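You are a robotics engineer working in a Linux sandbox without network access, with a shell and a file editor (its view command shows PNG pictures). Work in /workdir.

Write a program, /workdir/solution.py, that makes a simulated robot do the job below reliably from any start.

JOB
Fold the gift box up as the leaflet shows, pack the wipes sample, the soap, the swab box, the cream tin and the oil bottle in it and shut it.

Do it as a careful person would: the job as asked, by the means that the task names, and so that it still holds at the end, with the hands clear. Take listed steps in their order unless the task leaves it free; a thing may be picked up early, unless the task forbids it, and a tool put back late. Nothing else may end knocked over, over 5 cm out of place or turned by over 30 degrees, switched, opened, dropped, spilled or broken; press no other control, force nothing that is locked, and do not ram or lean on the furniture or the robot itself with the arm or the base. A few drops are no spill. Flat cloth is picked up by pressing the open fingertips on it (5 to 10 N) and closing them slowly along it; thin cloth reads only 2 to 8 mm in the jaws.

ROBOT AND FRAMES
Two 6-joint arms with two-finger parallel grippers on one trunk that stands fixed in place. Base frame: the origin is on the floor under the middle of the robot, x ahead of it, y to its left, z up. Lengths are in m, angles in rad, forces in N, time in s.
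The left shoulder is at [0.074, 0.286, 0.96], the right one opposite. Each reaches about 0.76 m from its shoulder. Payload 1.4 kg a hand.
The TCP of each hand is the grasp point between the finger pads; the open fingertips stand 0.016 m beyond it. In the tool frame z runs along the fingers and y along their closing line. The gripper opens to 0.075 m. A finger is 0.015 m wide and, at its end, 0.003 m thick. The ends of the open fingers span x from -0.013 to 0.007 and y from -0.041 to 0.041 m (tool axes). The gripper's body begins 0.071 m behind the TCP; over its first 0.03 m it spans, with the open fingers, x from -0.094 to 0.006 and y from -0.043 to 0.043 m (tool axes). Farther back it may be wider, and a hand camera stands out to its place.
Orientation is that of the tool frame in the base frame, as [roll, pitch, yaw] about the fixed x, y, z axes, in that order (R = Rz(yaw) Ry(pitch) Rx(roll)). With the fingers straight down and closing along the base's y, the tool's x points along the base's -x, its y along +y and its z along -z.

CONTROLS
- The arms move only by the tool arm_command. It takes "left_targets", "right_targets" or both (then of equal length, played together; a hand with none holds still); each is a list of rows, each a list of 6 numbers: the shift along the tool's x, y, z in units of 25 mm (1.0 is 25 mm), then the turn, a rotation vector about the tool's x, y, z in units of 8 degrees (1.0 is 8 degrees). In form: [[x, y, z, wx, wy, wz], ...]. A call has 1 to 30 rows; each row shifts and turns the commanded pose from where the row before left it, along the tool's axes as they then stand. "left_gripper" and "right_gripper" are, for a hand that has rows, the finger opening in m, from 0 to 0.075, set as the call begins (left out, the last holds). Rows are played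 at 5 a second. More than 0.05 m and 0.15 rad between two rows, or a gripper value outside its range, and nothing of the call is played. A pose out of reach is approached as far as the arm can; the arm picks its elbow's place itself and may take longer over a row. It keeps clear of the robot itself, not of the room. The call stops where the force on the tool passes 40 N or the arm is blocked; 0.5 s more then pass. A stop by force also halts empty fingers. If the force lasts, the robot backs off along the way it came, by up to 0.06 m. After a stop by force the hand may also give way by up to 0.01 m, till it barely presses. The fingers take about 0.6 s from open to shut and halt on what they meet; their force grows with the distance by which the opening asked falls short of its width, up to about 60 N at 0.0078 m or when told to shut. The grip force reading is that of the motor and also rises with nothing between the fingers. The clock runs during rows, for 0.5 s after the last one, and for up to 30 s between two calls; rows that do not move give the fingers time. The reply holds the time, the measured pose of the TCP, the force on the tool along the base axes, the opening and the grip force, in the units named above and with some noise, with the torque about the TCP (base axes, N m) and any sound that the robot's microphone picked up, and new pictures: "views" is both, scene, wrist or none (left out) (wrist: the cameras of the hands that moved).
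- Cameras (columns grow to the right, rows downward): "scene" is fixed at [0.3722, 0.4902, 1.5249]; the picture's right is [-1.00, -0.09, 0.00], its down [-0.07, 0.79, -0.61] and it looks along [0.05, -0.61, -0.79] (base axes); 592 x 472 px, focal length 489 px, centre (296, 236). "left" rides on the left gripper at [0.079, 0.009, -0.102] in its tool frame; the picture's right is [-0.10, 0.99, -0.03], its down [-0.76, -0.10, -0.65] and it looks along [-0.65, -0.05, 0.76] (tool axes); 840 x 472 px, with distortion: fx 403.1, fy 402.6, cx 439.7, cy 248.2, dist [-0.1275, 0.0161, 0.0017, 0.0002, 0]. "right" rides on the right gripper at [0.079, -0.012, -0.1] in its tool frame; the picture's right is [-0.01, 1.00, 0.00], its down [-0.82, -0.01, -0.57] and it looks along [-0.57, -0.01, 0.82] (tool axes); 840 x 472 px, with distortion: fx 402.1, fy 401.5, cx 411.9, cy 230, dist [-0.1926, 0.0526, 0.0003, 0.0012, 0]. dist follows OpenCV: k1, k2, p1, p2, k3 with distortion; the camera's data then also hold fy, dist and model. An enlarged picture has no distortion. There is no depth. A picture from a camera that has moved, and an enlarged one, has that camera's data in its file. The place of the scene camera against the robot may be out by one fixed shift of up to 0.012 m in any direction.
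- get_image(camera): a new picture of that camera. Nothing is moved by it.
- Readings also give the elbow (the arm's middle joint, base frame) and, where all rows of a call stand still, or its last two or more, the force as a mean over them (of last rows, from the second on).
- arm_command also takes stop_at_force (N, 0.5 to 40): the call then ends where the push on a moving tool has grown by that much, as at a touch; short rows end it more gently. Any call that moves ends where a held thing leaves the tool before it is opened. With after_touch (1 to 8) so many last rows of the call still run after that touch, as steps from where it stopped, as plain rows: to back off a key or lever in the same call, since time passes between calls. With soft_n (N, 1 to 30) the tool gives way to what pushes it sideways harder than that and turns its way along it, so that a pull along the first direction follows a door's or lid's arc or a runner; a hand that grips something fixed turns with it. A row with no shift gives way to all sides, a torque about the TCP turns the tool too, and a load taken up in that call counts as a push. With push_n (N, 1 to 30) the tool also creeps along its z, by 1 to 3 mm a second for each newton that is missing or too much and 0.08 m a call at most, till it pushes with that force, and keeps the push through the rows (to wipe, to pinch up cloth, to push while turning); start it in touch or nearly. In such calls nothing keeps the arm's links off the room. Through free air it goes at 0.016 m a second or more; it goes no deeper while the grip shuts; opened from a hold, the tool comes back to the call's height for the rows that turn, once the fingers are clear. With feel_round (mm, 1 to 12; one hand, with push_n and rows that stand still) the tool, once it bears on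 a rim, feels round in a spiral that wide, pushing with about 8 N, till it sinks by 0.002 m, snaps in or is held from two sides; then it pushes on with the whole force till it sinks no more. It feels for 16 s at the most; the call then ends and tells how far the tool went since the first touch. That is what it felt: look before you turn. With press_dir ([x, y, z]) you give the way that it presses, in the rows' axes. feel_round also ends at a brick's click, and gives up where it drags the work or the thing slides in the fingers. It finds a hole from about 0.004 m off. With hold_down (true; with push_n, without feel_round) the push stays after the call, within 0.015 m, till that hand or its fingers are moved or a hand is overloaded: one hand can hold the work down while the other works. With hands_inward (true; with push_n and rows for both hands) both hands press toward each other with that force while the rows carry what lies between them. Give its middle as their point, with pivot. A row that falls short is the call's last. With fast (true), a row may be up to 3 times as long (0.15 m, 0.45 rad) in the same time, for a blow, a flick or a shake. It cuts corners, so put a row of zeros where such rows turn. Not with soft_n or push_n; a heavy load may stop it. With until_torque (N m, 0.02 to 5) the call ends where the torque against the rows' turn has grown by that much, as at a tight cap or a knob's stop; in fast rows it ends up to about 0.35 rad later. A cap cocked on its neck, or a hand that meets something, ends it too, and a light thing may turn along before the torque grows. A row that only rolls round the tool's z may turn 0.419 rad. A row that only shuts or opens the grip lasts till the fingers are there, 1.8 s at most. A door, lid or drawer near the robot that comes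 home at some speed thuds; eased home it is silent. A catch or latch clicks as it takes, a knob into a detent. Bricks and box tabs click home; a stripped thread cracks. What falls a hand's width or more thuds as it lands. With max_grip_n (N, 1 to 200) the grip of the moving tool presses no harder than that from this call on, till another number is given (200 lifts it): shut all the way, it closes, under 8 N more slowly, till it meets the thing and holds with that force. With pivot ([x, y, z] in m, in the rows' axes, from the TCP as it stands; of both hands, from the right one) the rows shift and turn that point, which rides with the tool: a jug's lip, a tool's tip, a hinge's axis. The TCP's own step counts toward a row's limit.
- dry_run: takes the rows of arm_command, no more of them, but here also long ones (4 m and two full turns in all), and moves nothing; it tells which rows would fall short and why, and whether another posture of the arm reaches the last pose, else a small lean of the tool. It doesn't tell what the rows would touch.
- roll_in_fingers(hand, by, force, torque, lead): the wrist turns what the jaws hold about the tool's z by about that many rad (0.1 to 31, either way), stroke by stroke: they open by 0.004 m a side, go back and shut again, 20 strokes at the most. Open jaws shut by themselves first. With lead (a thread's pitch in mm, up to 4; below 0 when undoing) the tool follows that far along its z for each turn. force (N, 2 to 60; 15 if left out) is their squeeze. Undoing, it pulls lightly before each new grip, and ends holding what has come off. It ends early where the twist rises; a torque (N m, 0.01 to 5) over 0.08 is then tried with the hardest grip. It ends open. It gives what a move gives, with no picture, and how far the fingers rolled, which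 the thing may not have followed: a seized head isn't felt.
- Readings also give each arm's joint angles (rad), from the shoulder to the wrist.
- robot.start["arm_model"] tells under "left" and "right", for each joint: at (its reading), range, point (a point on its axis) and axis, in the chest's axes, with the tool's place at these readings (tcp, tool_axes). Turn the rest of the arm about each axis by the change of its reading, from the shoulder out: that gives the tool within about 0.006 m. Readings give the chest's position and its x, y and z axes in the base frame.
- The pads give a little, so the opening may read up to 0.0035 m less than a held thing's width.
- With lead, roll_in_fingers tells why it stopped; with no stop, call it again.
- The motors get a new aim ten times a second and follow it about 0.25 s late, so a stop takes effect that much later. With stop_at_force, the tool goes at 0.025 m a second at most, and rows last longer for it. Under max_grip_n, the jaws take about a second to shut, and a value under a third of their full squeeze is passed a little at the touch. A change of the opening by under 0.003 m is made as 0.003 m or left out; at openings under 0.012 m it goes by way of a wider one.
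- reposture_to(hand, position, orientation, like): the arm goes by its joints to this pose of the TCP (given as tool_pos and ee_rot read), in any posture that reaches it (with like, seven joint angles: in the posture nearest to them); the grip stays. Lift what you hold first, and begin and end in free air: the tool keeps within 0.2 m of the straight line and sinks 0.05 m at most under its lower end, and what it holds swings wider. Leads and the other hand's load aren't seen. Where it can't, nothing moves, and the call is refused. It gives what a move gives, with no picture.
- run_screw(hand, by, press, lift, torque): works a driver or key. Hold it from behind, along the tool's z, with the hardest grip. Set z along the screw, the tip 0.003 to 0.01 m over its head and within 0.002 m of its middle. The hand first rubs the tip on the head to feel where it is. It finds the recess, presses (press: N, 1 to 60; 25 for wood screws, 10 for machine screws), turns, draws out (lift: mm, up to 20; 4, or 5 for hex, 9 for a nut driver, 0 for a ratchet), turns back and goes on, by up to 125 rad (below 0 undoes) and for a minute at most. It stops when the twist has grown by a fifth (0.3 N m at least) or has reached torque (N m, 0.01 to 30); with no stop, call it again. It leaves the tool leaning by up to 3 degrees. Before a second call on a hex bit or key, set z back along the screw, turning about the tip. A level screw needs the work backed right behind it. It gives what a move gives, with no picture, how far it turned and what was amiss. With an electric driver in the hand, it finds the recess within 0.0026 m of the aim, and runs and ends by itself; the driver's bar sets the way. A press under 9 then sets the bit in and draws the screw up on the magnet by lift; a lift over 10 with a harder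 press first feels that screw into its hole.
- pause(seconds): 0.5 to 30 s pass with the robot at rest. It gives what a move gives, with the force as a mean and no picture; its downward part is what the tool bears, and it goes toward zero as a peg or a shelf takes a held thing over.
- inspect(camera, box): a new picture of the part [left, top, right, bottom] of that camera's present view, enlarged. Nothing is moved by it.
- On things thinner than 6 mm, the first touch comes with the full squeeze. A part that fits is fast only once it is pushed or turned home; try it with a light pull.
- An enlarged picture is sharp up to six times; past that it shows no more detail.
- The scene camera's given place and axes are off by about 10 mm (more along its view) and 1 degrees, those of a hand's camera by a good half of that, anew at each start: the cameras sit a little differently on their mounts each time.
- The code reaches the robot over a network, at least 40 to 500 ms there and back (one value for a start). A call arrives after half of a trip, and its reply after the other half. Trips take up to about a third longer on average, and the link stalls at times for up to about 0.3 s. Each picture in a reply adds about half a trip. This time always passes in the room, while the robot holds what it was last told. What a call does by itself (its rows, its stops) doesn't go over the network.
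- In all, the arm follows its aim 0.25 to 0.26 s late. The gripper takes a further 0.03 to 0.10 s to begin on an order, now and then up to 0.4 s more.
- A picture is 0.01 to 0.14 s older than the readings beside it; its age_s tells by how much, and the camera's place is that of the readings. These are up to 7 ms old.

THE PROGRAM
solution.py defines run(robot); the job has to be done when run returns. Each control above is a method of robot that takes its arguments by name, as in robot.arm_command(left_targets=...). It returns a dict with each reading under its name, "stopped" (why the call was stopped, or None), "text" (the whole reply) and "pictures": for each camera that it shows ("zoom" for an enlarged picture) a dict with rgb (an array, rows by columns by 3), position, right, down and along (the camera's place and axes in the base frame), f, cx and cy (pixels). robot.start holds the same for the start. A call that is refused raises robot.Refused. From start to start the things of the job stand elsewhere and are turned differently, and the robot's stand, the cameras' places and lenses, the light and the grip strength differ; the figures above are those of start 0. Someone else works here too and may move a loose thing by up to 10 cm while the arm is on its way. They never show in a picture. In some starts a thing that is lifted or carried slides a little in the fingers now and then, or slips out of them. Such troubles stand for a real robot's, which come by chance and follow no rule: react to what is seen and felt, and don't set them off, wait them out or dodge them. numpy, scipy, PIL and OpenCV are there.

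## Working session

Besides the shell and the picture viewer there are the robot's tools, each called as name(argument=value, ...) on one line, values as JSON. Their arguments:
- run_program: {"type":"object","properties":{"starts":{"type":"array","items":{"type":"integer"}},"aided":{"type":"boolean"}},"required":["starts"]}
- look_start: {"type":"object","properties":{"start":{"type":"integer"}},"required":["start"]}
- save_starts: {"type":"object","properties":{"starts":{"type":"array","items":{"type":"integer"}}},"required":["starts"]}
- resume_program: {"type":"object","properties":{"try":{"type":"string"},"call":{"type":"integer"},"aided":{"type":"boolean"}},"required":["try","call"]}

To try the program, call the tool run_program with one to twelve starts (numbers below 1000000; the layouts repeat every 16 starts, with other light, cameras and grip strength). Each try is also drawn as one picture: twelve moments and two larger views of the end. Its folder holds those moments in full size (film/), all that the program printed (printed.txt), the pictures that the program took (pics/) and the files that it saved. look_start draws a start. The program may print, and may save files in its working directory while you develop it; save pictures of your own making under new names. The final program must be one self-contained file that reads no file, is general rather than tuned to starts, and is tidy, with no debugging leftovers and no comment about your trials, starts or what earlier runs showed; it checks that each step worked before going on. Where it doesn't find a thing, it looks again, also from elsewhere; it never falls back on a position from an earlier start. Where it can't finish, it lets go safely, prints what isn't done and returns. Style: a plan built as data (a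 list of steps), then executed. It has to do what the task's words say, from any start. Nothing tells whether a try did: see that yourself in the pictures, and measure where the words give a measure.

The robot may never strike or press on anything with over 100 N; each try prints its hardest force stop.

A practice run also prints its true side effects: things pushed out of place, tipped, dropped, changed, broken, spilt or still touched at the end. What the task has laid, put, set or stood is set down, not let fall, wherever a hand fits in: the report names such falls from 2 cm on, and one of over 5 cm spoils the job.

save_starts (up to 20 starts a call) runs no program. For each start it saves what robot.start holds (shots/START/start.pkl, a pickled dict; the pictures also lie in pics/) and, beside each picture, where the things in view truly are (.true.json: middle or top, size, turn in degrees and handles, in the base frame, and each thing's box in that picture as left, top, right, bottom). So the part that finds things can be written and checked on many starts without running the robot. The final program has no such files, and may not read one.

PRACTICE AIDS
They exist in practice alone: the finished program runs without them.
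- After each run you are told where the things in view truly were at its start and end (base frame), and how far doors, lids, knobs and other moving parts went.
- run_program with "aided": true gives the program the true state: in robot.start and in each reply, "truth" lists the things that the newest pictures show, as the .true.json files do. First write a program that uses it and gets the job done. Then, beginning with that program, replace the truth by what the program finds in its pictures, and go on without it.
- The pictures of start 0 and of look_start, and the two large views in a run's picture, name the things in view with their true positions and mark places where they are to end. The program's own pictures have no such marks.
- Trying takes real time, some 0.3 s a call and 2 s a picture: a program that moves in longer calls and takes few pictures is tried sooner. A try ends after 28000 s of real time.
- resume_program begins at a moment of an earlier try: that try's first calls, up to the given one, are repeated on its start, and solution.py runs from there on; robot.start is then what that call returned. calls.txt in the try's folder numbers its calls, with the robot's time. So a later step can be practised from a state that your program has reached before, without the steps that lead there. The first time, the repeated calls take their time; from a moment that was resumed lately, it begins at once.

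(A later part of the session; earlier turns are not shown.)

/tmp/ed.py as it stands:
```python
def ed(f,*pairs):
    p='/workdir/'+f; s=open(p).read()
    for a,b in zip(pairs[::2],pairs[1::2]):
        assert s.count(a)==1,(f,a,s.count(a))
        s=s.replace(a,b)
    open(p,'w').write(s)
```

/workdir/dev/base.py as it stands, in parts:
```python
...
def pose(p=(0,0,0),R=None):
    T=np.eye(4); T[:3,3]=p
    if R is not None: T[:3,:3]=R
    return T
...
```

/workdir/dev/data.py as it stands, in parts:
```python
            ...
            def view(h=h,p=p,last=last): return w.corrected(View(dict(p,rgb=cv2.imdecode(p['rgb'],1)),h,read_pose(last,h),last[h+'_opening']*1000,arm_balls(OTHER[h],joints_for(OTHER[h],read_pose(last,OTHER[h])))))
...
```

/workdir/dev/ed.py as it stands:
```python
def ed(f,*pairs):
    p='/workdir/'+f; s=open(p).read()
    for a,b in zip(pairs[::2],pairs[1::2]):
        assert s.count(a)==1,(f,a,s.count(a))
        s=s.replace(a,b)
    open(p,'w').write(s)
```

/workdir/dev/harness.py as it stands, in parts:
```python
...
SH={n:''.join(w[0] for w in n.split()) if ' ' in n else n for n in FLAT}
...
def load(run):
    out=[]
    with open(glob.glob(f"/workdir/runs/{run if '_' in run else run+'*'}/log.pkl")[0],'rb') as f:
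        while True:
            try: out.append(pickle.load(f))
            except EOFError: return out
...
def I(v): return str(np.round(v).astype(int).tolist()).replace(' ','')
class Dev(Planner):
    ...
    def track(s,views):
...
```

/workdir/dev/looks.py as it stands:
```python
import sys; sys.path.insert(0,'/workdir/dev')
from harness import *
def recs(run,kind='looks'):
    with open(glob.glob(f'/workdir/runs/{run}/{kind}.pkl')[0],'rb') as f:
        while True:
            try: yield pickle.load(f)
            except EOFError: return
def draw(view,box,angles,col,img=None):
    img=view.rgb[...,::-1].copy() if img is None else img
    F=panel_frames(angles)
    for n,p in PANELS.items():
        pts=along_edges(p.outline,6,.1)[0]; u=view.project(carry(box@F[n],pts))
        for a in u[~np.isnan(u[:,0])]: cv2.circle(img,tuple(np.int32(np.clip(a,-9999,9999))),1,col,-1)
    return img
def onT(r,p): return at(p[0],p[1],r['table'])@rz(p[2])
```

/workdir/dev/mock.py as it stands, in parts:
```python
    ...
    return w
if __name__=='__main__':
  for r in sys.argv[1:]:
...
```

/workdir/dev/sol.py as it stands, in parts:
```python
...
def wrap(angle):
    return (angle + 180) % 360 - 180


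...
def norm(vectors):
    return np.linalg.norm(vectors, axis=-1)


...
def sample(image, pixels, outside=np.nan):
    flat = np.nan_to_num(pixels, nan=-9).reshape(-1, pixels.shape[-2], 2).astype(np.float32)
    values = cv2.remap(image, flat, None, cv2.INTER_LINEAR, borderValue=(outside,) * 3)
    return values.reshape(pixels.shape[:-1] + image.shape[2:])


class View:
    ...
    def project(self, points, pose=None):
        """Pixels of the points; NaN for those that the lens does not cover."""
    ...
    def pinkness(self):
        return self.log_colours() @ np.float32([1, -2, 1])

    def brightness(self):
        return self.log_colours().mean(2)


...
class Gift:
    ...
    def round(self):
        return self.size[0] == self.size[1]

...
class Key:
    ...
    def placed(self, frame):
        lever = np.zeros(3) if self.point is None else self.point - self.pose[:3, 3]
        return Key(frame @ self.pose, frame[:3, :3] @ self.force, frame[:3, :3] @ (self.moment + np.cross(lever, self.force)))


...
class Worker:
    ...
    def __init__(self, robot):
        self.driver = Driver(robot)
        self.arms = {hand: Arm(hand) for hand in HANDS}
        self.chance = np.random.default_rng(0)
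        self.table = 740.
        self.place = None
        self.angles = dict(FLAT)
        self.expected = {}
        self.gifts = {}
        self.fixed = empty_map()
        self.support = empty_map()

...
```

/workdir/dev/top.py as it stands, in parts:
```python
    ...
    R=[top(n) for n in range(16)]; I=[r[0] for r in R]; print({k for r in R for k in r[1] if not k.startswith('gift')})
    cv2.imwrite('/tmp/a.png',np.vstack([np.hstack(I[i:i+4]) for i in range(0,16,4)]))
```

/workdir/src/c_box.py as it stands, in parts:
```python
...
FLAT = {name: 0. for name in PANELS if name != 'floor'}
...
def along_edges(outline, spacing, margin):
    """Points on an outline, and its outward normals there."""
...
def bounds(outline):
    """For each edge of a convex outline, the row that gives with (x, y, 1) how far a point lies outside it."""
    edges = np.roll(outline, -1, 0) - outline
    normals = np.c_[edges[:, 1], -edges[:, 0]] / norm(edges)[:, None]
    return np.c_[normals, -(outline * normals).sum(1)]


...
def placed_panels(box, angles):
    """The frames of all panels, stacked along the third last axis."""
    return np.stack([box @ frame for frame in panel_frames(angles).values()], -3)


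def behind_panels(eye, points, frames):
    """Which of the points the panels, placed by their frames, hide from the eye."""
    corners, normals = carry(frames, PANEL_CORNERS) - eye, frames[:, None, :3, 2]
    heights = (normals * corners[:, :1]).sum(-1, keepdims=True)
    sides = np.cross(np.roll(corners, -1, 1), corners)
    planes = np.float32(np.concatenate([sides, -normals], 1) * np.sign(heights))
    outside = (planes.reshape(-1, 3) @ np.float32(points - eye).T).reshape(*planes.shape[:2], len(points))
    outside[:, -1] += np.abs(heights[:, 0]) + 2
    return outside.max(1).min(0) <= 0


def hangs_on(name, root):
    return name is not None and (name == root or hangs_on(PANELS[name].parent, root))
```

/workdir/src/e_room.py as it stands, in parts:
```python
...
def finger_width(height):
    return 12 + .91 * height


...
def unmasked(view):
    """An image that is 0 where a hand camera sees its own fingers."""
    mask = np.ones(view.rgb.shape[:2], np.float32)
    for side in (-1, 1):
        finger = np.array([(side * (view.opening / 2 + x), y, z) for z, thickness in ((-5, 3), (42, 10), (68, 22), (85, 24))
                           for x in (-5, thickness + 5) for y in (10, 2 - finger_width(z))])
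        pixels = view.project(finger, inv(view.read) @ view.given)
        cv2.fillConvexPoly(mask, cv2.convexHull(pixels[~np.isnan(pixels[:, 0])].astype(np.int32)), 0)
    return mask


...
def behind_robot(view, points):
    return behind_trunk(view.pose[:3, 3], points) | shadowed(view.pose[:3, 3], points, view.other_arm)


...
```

```bash
cd /workdir && cat > src/ef_track.py <<'E'
# ---------------------------------------------------------------- the folded box in pictures
# A state of the box is its x, y and yaw, then the angles of its panels.

def make_edges():
    """Points along the edges of the panels: their panel, place and outward normal, and whether the card is cut there."""
    columns = []
    for i, (name, panel) in enumerate(PANELS.items()):
        points, normals = along_edges(panel.outline, 9, 2.5)
        joined = [other.outline for key, other in PANELS.items() if other.parent == name or key == panel.parent]
        cut = np.all([((points + normals + [0, 0, 1]) @ bounds(outline).T > 0).any(1) for outline in joined], 0)
        points[(points[:, 1] < -157) & (np.abs(np.abs(points[:, 0]) - 67) < 17), 1] = BLANK[:, 1].min()
        columns.append((np.full(len(points), i), points, normals, cut))
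    return [np.concatenate(column) for column in zip(*columns)]


EDGE_PANELS, EDGE_POINTS, EDGE_NORMALS, EDGE_IS_CUT = make_edges()


def edge_points(frames):
    own = frames[..., EDGE_PANELS, :3, :]
    return own[..., 0] * EDGE_POINTS[:, :1] + own[..., 1] * EDGE_POINTS[:, 1:2] + own[..., 3]


class Sight:
    """Compares a view with the box, wherever its panels are placed."""

    def __init__(self, view, probes):
        self.view, self.eye = view, view.pose[:3, 3]
        self.image = np.dstack([card_level(view), view.brightness()])
        votes = np.clip(sample(cv2.blur(self.image[..., 0], (3, 3)), view.project(probes)) / .08, -1, 1)
        shown = ~np.isnan(votes) & ~behind_robot(view, probes)
        self.probes, self.votes = self.far_behind(probes[shown]), votes[shown]

    def far_behind(self, points):
        return self.eye + 9 * (points - self.eye)

    def overlap(self, frames):
        return self.votes @ behind_panels(self.eye, self.probes, frames)

    def edges(self, frames, reach):
        """The edge points in sight, their normals in the picture, their weights, and how clear an edge shows along the normals."""
        points, own = edge_points(frames), frames[EDGE_PANELS, :3]
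        normals, ups = own[..., 0] * EDGE_NORMALS[:, :1] + own[..., 1] * EDGE_NORMALS[:, 1:2], own[..., 2]
        tested = np.where(EDGE_IS_CUT[:, None], points, self.far_behind(points + normals))
        chosen = np.flatnonzero(~behind_panels(self.eye, tested, frames))
        points, normals, ups, cut = points[chosen], normals[chosen], ups[chosen], EDGE_IS_CUT[chosen, None]
        distances = norm(self.eye - points)[:, None]
        facing = ((self.eye - points) * ups).sum(1, keepdims=True) / distances
        points = points + cut * HALF_BOARD * np.sign(facing) * ups
        pixels, ahead = self.view.project(np.array([points, points + np.cross(ups, normals)]))
        lengths = norm(ahead - pixels)
        out = (ahead - pixels)[:, ::-1] * [-1, 1] * np.sign(facing) / lengths[:, None]
        pixels += ~cut * out * ROUND * self.view.focal / distances
        card, light = sample(self.image, pixels[:, None] + out[:, None] * np.arange(-reach - 2, reach + 3)[:, None]).T
        drop, change = card[:-4] + card[1:-3] - card[3:-1] - card[4:], light[1:-3] - light[3:-1]
        clarity = (np.maximum(drop / .5, 0) + np.minimum(np.abs(change) / .25, .8) * np.clip(card[:-4] / .1, 0, 1) * np.clip(card[4:] / .1, 0, 1)).T
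        weights = np.minimum(lengths, 1.3) * np.minimum(np.abs(facing[:, 0]) / .15 + .3, 1)
        good = ~np.isnan(clarity).any(1) & ~behind_robot(self.view, points)
        return chosen[good], out[good], weights[good], clarity[good]

    def match(self, frames):
        _, _, weights, clarity = self.edges(frames, 2)
        return OVER * self.overlap(frames) + weights @ (np.minimum(clarity.max(1), .8) / .4 - 1)


ROUND, OVER = 1.5, .3
SHIFTS = np.pad(sorted(product((0, -1, 1), repeat=3), key=norm), ((0, 0), (0, len(FLAT))))


class BoxFit:
    """Seeks the state of the box that agrees with some views, beginning at likely ones."""

    def __init__(self, views, table, likely, chance):
        self.table, self.likely = table, np.array(likely)
        probes = chance.normal(chance.choice(edge_points(self.frames(self.likely)).reshape(-1, 3), 2500), 35)
        self.sights = [Sight(view, probes) for view in views]

    def frames(self, states):
        x, y, yaw, *angles = np.moveaxis(states, -1, 0)
        return placed_panels(at(x, y, self.table) @ rz(yaw), dict(zip(FLAT, angles)))

    def rating(self, states, measure=Sight.match):
        off = np.abs(states - np.clip(states, self.likely.min(0), self.likely.max(0)))[:, 3:]
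        doubt = np.minimum(off / 3, 4).sum(1) + np.abs(states - self.likely[0])[:, 3:].sum(1) / 60
        return [sum(measure(sight, frames) for sight in self.sights) for frames in self.frames(states)] - doubt

    def slid(self, state):
        """The state, slid to where the box covers most card."""
        for step in (24, 8, 3):
            for _ in range(8):
                states = state + step * SHIFTS * np.r_[1, 1, .4, np.zeros(len(FLAT))]
                best = self.rating(states, Sight.overlap).argmax()
                state = states[best]
                if not best:
                    break
        return state

    def swung(self, state, name, step):
        """The state with one panel at its best angle."""
        index = 3 + list(FLAT).index(name)
        states = np.tile(state, (int(140 / step), 1))
        states[:, index] = (state[index] + 2) % step - 2 + step * np.arange(len(states))
        return states[self.rating(states).argmax()]

    def polished(self, state, spreads):
        """The state whose edges lie best on those seen, and the spreads that are left."""
        start, count = state, len(state)
        stiffness, shifts = np.r_[spreads, [1.2] * 2 * len(self.sights)] ** -2., np.zeros(2 * len(self.sights))
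        for reach in (9, 6, 4):
            frames = self.frames(state + .1 * np.eye(count + 1, count, -1))
            points, rows, offsets, weights = edge_points(frames), [], [], []
            for i, sight in enumerate(self.sights):
                chosen, out, weight, clarity = sight.edges(frames[0], reach)
                steps = np.arange(-reach, reach + 1)
                peak = (clarity * (1 - .4 * (steps / reach) ** 2)).argmax(1)
                around = clarity ** 2 * (np.abs(steps - steps[peak, None]) < 2) + 1e-9
                across = (sight.view.project(points[:, chosen]) * out).sum(-1)
                rows.append(np.c_[10 * (across[1:] - across[0]).T, np.kron(np.eye(len(self.sights))[i], out)])
                offsets.append(around @ steps / around.sum(1))
                weights.append(weight * np.clip(clarity.max(1) - .3, 0, .7))
            rows, offsets, weights = np.nan_to_num(np.concatenate(rows)), np.concatenate(offsets), np.concatenate(weights)
            change = np.r_[np.zeros(count), shifts]
            for scale in (reach, reach / 2, reach / 3, reach / 4):
                weighted = rows.T * weights / (1 + ((offsets - rows @ change) / scale) ** 2) / 2
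                covariance = inv(weighted @ rows + np.diag(stiffness))
                change = covariance @ (weighted @ offsets + stiffness * np.r_[start - state, 0 * shifts])
            state, shifts = state + change[:count], change[count:]
        return state, np.sqrt(np.diag(covariance)[:count])

    def backing(self, state):
        """For each panel, the weight of its edge points in sight, and of those that lie on a clear edge."""
        panels, weights, clear = map(np.concatenate, zip(*(
            (EDGE_PANELS[chosen], weight, clarity.max(1) > .45)
            for chosen, _, weight, clarity in (sight.edges(self.frames(state), 3) for sight in self.sights))))
        return np.bincount(panels, weights, len(PANELS)), np.bincount(panels, weights * clear, len(PANELS))

    def best(self):
        spreads = np.r_[20, 20, 10, np.where(np.ptp(self.likely, axis=0)[3:] > 0, 8, 2.5)]
        states = np.array([self.polished(self.slid(state), spreads)[0] for state in np.unique(self.likely, axis=0)])
        state = states[self.rating(states).argmax()]
        for _ in range(3):
            shown, backed = self.backing(state)
            doubtful = [name for i, name in enumerate(PANELS) if backed[i] < .75 * shown[i] - .5]
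            former = state
            for i, name in enumerate(FLAT):
                if spreads[3 + i] > 3 or any(hangs_on(other, name) for other in doubtful):
                    state = self.swung(state, name, 3)
            if np.abs(state - former).max() < 1:
                break
            state, _ = self.polished(self.slid(state), spreads)
        return self.polished(state, spreads)
E
cat >> src/e_room.py <<'E'


def card_level(view):
    """An image that is above 0 on the pink card and below it on most else; NaN on the camera's own fingers."""
    pink = np.where(unmasked(view), view.pinkness(), np.nan) if view.hand else view.pinkness()
    levels = np.arange(-.3, .65, .02)
    counts = np.convolve(np.histogram(pink[::3, ::3], levels)[0], np.hanning(9), 'same')
    return pink - np.float32(levels[(counts[:-19] * (counts[19:] + 300)).argmax()] + .21)
E
dev/build
cat > dev/trackeval.py <<'E'
import os; os.environ['OPENBLAS_NUM_THREADS']='1'
import sys; sys.path.insert(0,'/workdir/dev')
from looks import *
cv2.setNumThreads(1)
def st(p,A): return np.r_[p,[A[k] for k in FLAT]]
def fit(r):
    F=BoxFit(r['views'],r['table'],[st(r['place'],{**r['angles'],**r['expected']}),st(r['place'],r['angles'])],np.random.default_rng(0))
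    return F,*F.best()
def one(run):
    out=[]
    for i,r in enumerate(recs(run)):
        if r['tilt']: continue
        t=time.time(); F,s,sp=fit(r); T=st(*r['true']); e=s-T; e[2]=wrap(e[2])
        out.append(dict(run=run,i=i,n=r['n'],e=e,s=s,T=T,sp=sp,t=time.time()-t,exp=list(r['expected']),back=F.backing(s),rat=F.rating(np.array([s,F.polished(T,np.r_[5,5,3,np.full(14,.5)])[0]])),
            miss=[(np.abs(g.votes)@((g.votes>0)!=behind_panels(g.eye,g.probes,F.frames(s))),(g.votes>0).sum()) for g in F.sights]))
    return out
def report(R,lim=6):
    E=np.array([r['e'] for r in R]); print(len(R),'looks, s each',np.mean([r['t'] for r in R]).round(2))
    print('p90',np.percentile(np.abs(E),90,0)); print('names',[SH[k] for k in FLAT])
    bad=[r for r in R if norm(r['e'][:2])>5 or abs(r['e'][2])>2 or np.abs(r['e'][3:]).max()>lim]; print('bad',len(bad))
    for r in sorted(bad,key=lambda r:-np.abs(r['e']).max())[:int(os.environ.get('N',25))]:
        print(r['run'].replace('_start','_'),r['i'],I(r['e'][:3]),*[f"{SH[k]}={r['s'][3+j]:.0f}/{r['T'][3+j]:.0f}~{r['sp'][3+j]:.0f}" for j,k in enumerate(FLAT) if abs(r['e'][3+j])>lim],'exp',len(r['exp']) and SH[r['exp'][0]],'gain',round(r['rat'][0]-r['rat'][1]))
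if __name__=='__main__':
    from multiprocessing import Pool
    runs=[os.path.basename(d) for g in sys.argv[1:] for d in sorted(glob.glob('/workdir/runs/'+g)) if os.path.exists(d+'/looks.pkl') and '074_start13' not in d]
    R=sum(Pool(2).map(one,runs,1),[]); pickle.dump(R,open('/tmp/track.pkl','wb')); report(R)
E
time python dev/trackeval.py 074_start15 071_start2
```

```text
98 looks, s each 0.6
p90 [2.6 2.4 0.4 2.3 2.8 3.  2.5 3.2 2.7 2.6 4.5 2.6 2.3 2.5 4.2 1.9 2. ]
names ['fw', 'wt', 'iw', 'bw', 'lid', 'flap', 'ls', 'lfe', 'lbe', 'lw', 'rs', 'rfe', 'rbe', 'rw']
bad 23
071_2 26 [-3,0,0] fw=49/56~1 wt=78/51~2 iw=85/24~3 exp fw gain -17
074_15 41 [-2,2,0] lw=127/97~1 exp 0 gain 8
071_2 24 [0,-1,0] wt=69/49~4 iw=-9/14~5 exp fw gain 11
074_15 31 [1,2,0] rfe=108/90~2 exp fw gain 1
074_15 36 [-2,2,0] fw=107/89~1 lfe=98/90~1 rfe=98/90~1 exp lw gain 37
071_2 9 [-1,3,0] ls=93/79~0 exp ls gain 16
071_2 40 [2,1,0] wt=99/84~2 exp 0 gain 24
074_15 29 [1,0,0] wt=66/55~5 iw=-6/8~5 exp fw gain 25
071_2 43 [0,1,0] wt=98/84~2 exp 0 gain 92
074_15 33 [-1,2,0] lid=9/0~1 flap=74/63~3 exp flap gain 33
074_15 39 [-1,0,0] lfe=80/90~1 rfe=78/90~2 exp 0 gain 19
071_2 35 [-3,-1,0] rfe=79/90~1 exp rw gain -7
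074_15 45 [1,1,0] fw=99/89~1 exp 0 gain 4
071_2 39 [1,1,0] lfe=98/90~1 exp 0 gain 22
071_2 37 [-1,2,0] fw=97/89~1 lfe=97/90~2 exp bw gain 28
071_2 42 [0,3,0] rfe=97/90~1 exp 0 gain 110
074_15 50 [-3,1,0] flap=91/84~1 exp bw gain 87
074_15 38 [1,-1,0] rfe=97/90~1 exp rw gain -40
074_15 12 [-3,1,0] flap=7/0~2 exp ls gain 42
074_15 11 [-3,1,0] rs=72/66~1 exp ls gain -4
074_15 47 [-2,2,0] rfe=83/90~1 exp 0 gain 57
071_2 27 [-1,1,0] rfe=83/90~1 exp fw gain -10
074_15 5 [-3,5,0] exp rs gain 2
real	0m34.642s
user	1m2.195s
sys	0m0.518s
```

```bash
cd /workdir && cat > dev/trackshow.py <<'E'
from trackeval import *
rows=[]
for arg in sys.argv[1:]:
    run,i=arg.split(':'); r=list(recs(run.replace('_','_start')))[int(i)]; F,s,sp=fit(r); T=F.polished(st(*r['true']),np.r_[5,5,3,np.full(14,.1)])[0]
    row=[]
    for g in F.sights[-2:]:
        u=g.view.project(edge_points(F.frames(T))); u=np.clip(u[~np.isnan(u[:,0])],0,[839,471]); c=(u.min(0)+u.max(0))/2; k=480/(np.ptp(u,axis=0).max()+30)
        M=np.array([[k,0,240-k*c[0]],[0,k,200-k*c[1]]])
        for S in (s,T):
            im=cv2.warpAffine(g.view.rgb[...,::-1],M,(480,400)); ch,out,w,cl=g.edges(F.frames(S),2)
            for a,x in zip(g.view.project(edge_points(F.frames(S))[ch]),cl.max(1)): cv2.circle(im,tuple(np.int32(M@[*a,1])),1,(0,255,0) if x>.4 else (255,0,0),-1)
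            row.append(im)
    rows.append(np.hstack(row))
cv2.imwrite('/tmp/a.png',np.vstack(rows))
E
cd dev && python trackshow.py 074_15:36 071_2:9 074_15:41 071_2:26
```

```text
(no output)
```

View /tmp/a.png

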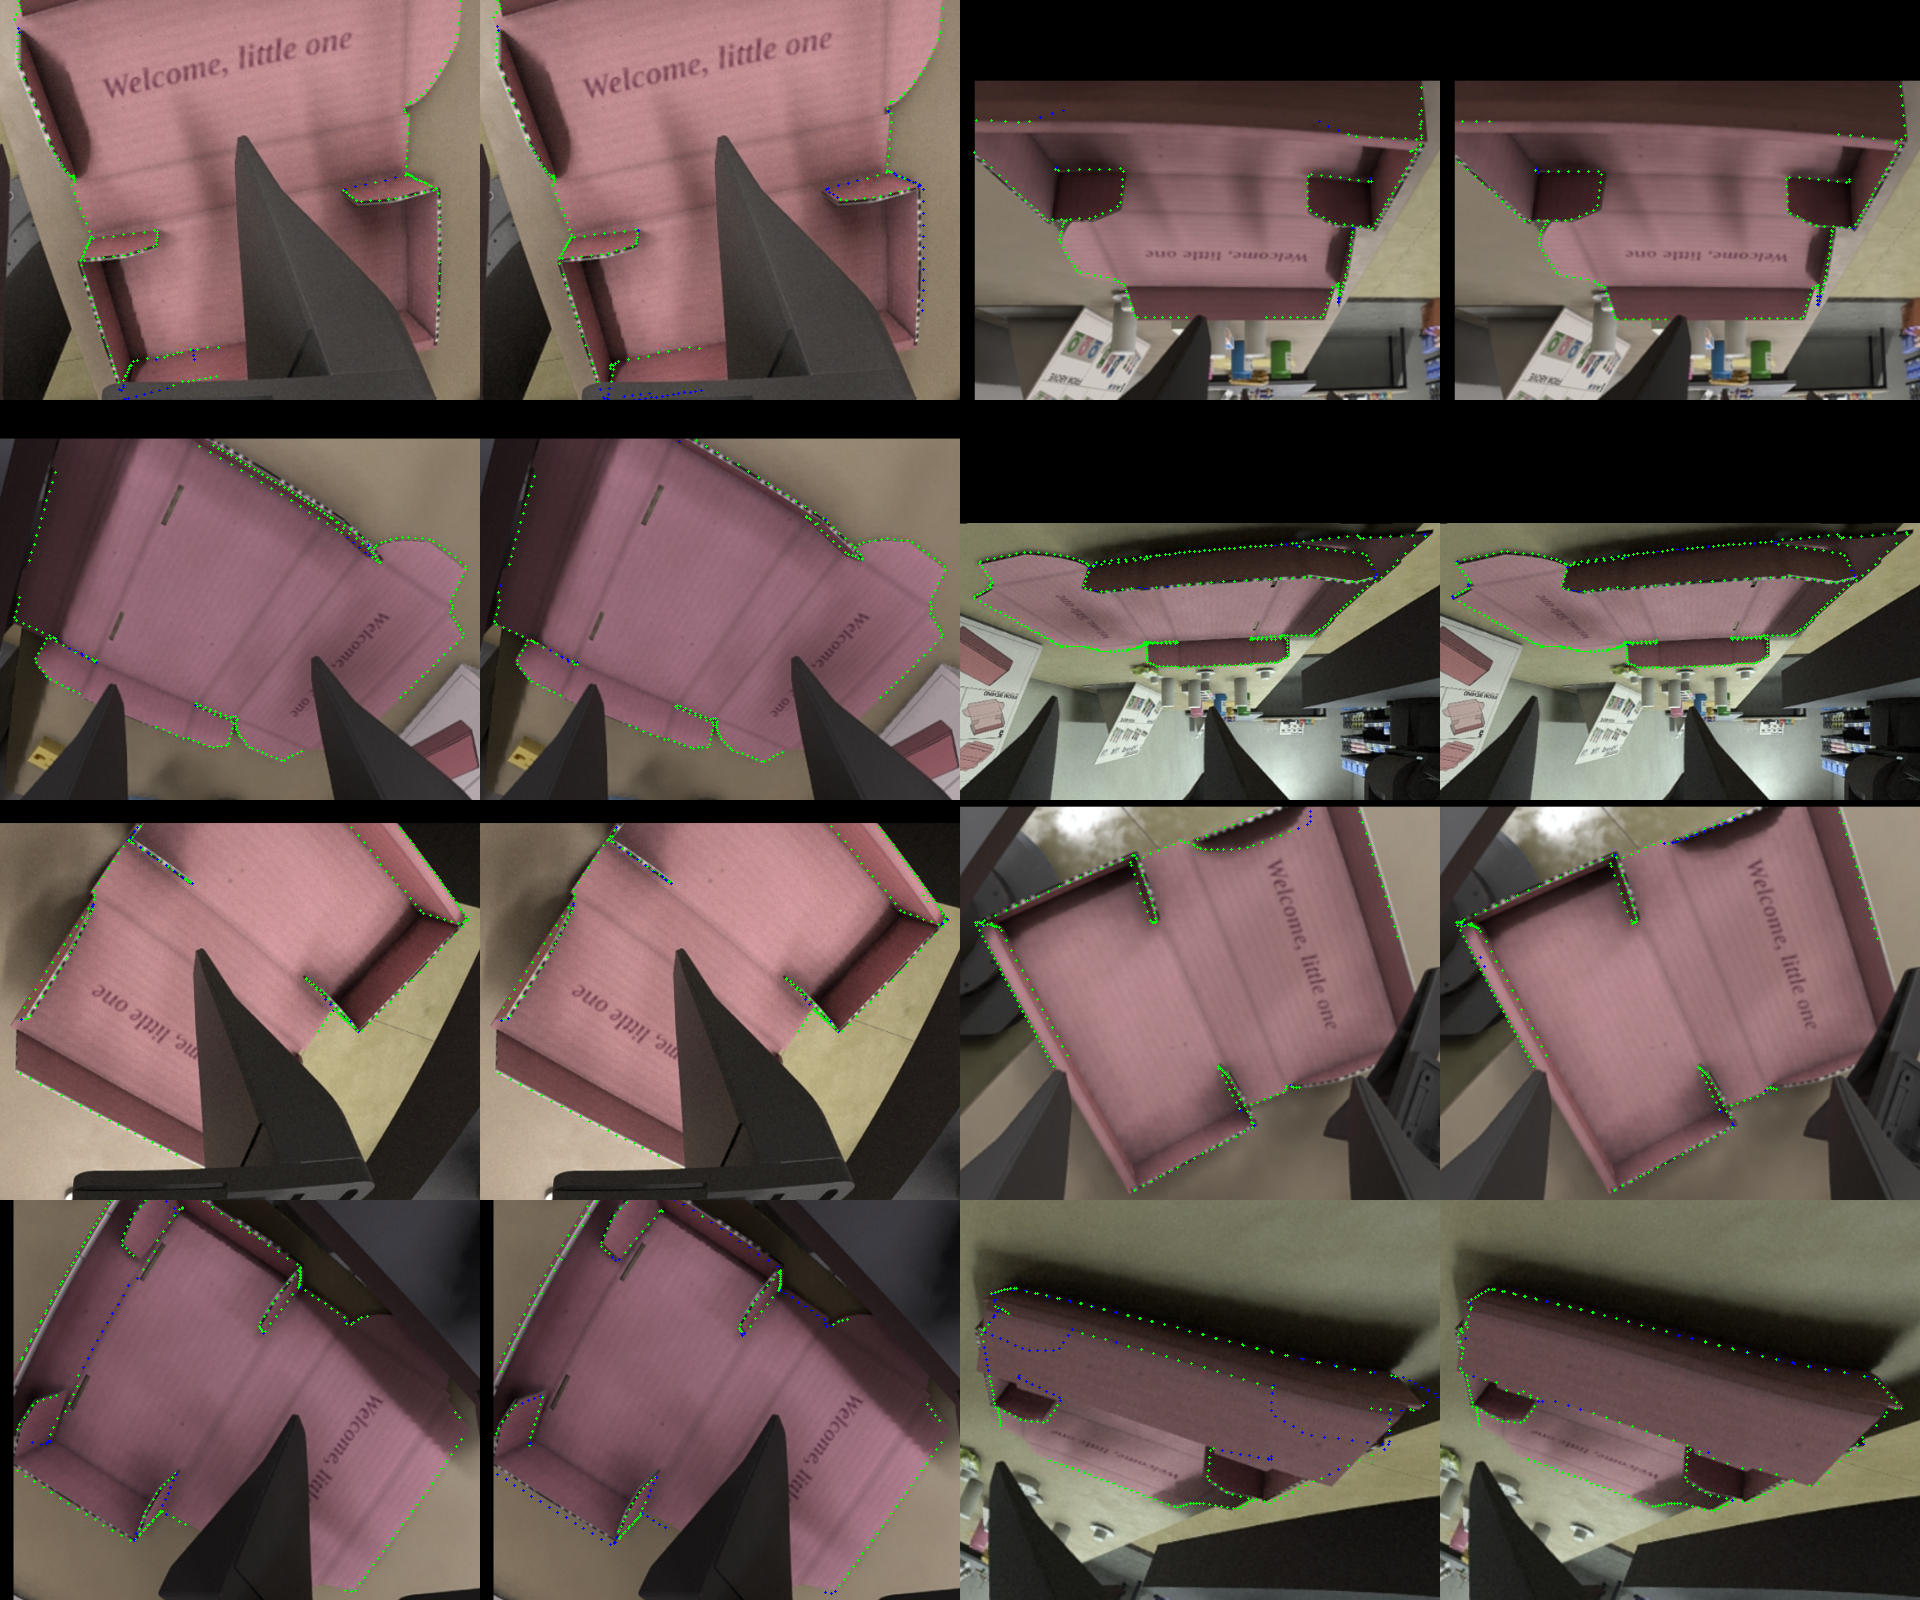

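```bash
cd /workdir && cat > /tmp/e.py <<'E'
import sys; sys.path.insert(0,'/workdir/dev')
from ed import ed
ed('src/c_box.py',"np.abs(heights[:, 0]) + 2","np.abs(heights[:, 0]) + .2")
ed('src/e_room.py','''    """An image that is 0 where a hand camera sees its own fingers."""
    mask = np.ones(view.rgb.shape[:2], np.float32)
    for side in (-1, 1):
        finger = np.array([(side * (view.opening / 2 + x), y, z) for z, thickness in ((-5, 3), (42, 10), (68, 22), (85, 24))
                           for x in (-5, thickness + 5) for y in (10, 2 - finger_width(z))])
        pixels = view.project(finger, inv(view.read) @ view.given)
''','''    """An image that is 0 where a hand camera sees its own hand."""
    mask = np.ones(view.rgb.shape[:2], np.float32)
    fingers = [[(side * (view.opening / 2 + x), y, z) for z, thickness in ((-5, 3), (42, 10), (68, 22), (85, 24))
                for x in (-5, thickness + 5) for y in (10, 2 - finger_width(z))] for side in (-1, 1)]
    for part in (*fingers, list(product((-45, 0, 45), (-30, -10, 10), (64, 75)))):
        pixels = view.project(np.array(part), inv(view.read) @ view.given)
''')
ed('src/ef_track.py','''        clarity = (np.maximum(drop / .5, 0) + np.minimum(np.abs(change) / .25, .8) * np.clip(card[:-4] / .1, 0, 1) * np.clip(card[4:] / .1, 0, 1)).T
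        weights = np.minimum(lengths, 1.3) * np.minimum(np.abs(facing[:, 0]) / .15 + .3, 1)
''','''        face_shown = np.clip((np.abs(facing[:, 0]) - .07) / .1, 0, 1)
        cut_shown = np.clip(((self.eye - points) * normals * cut / distances).sum(1) / .3 - 1, 0, 1)
        on_card = np.clip(np.minimum(card[:-4], card[4:]) / .1, 0, 1)
        clarity = (np.maximum(drop, drop * (face_shown - 1)) / .5 + np.minimum(np.abs(change) / .25, .8) * on_card * (1 - .7 * cut_shown)).T
        weights = np.minimum(lengths, 1.3) * np.maximum(face_shown, .6 * cut_shown)
''','''        states = np.array([self.polished(self.slid(state), spreads)[0] for state in np.unique(self.likely, axis=0)])
        state = states[self.rating(states).argmax()]
        for _ in range(3):
''','''        states = np.array([self.settled(state, spreads) for state in np.unique(self.likely, axis=0)])
        return self.polished(states[self.rating(states).argmax()], spreads)

    def settled(self, state, spreads):
        state, _ = self.polished(self.slid(state), spreads)
        for _ in range(3):
''','''            state, _ = self.polished(self.slid(state), spreads)
        return self.polished(state, spreads)
''','''            state, _ = self.polished(self.slid(state), spreads)
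        return state
''')
E
python /tmp/e.py; dev/build; time N=12 python dev/trackeval.py 074_start15 071_start2 071_start4 071_start14; python - <<'E'
import sys; sys.path.insert(0,'/workdir/dev')
from trackeval import *
R=pickle.load(open('/tmp/track.pkl','rb')); E=np.array([r['e'] for r in R]); T=np.array([r['T'] for r in R])
for j,k in enumerate(FLAT):
    print(SH[k],[(lo,round(float(np.median(E[m,3+j])),1)) for lo,hi in ((-9,5),(5,35),(35,70),(70,150)) for m in [(T[:,3+j]>lo)&(T[:,3+j]<=hi)] if m.sum()>3])
E
```

```text
184 looks, s each 1.08
p90 [2.4 2.4 0.4 2.6 2.8 2.9 2.5 3.  2.9 3.3 3.6 2.7 2.5 2.5 1.9 2.3 1.9]
names ['fw', 'wt', 'iw', 'bw', 'lid', 'flap', 'ls', 'lfe', 'lbe', 'lw', 'rs', 'rfe', 'rbe', 'rw']
bad 31
071_14 38 [2,2,0] fw=102/89~1 wt=59/84~2 iw=133/95~2 rfe=18/90~2 exp 0 gain 23
074_15 33 [-2,3,0] flap=90/63~2 exp flap gain 28
071_4 0 [0,0,0] ls=26/0~2 exp rfe gain -3
071_14 25 [-2,0,0] wt=63/89~6 iw=110/90~5 exp fw gain 43
071_2 24 [0,-1,0] wt=67/49~4 iw=-8/14~5 exp fw gain 14
071_14 41 [1,3,0] wt=104/84~2 flap=70/62~1 exp 0 gain 55
071_14 43 [-1,-2,0] lid=89/96~1 flap=67/84~1 exp bw gain 51
071_2 46 [-3,-2,0] flap=67/84~1 exp bw gain 18
071_4 34 [0,1,0] fw=105/89~1 lfe=106/90~2 rfe=97/90~2 exp 0 gain 21
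071_4 22 [0,-1,0] wt=66/53~5 iw=0/10~5 exp fw gain 19
071_4 42 [0,1,0] fw=100/89~1 flap=71/84~1 lfe=83/90~1 exp bw gain -10
071_14 32 [1,0,0] fw=102/89~1 exp rw gain -34
fw [(-9, -0.7), (5, 0.1), (35, 0.7), (70, 1.0)]
wt [(-9, 0.6), (35, 0.1), (70, 0.1)]
iw [(-9, 0.5), (5, -6.0), (70, -0.6)]
bw [(-9, -0.7), (5, -1.2), (35, -0.9), (70, 0.3)]
lid [(-9, 0.8), (70, -3.8)]
flap [(-9, 0.5), (35, 0.5), (70, -15.0)]
ls [(-9, -1.0), (5, -0.9), (35, 1.0), (70, 0.9)]
lfe [(-9, -0.2), (5, 0.3), (70, 0.0)]
lbe [(-9, 0.0), (5, -0.2), (70, 0.5)]
lw [(-9, 0.0), (35, -0.0), (70, 0.8)]
rs [(-9, -0.6), (5, 0.4), (35, 0.8), (70, 0.9)]
rfe [(-9, 0.0), (5, 0.2), (70, 0.0)]
rbe [(-9, 0.6), (5, 0.7), (70, 0.5)]
rw [(-9, 0.0), (35, 1.4), (70, 0.0)]
real	1m47.060s
user	3m23.277s
sys	0m0.787s
```

```bash
cd /workdir/dev && python trackshow.py 071_14:38 074_15:33 071_4:0 071_2:46
```

```text
(no output)
```

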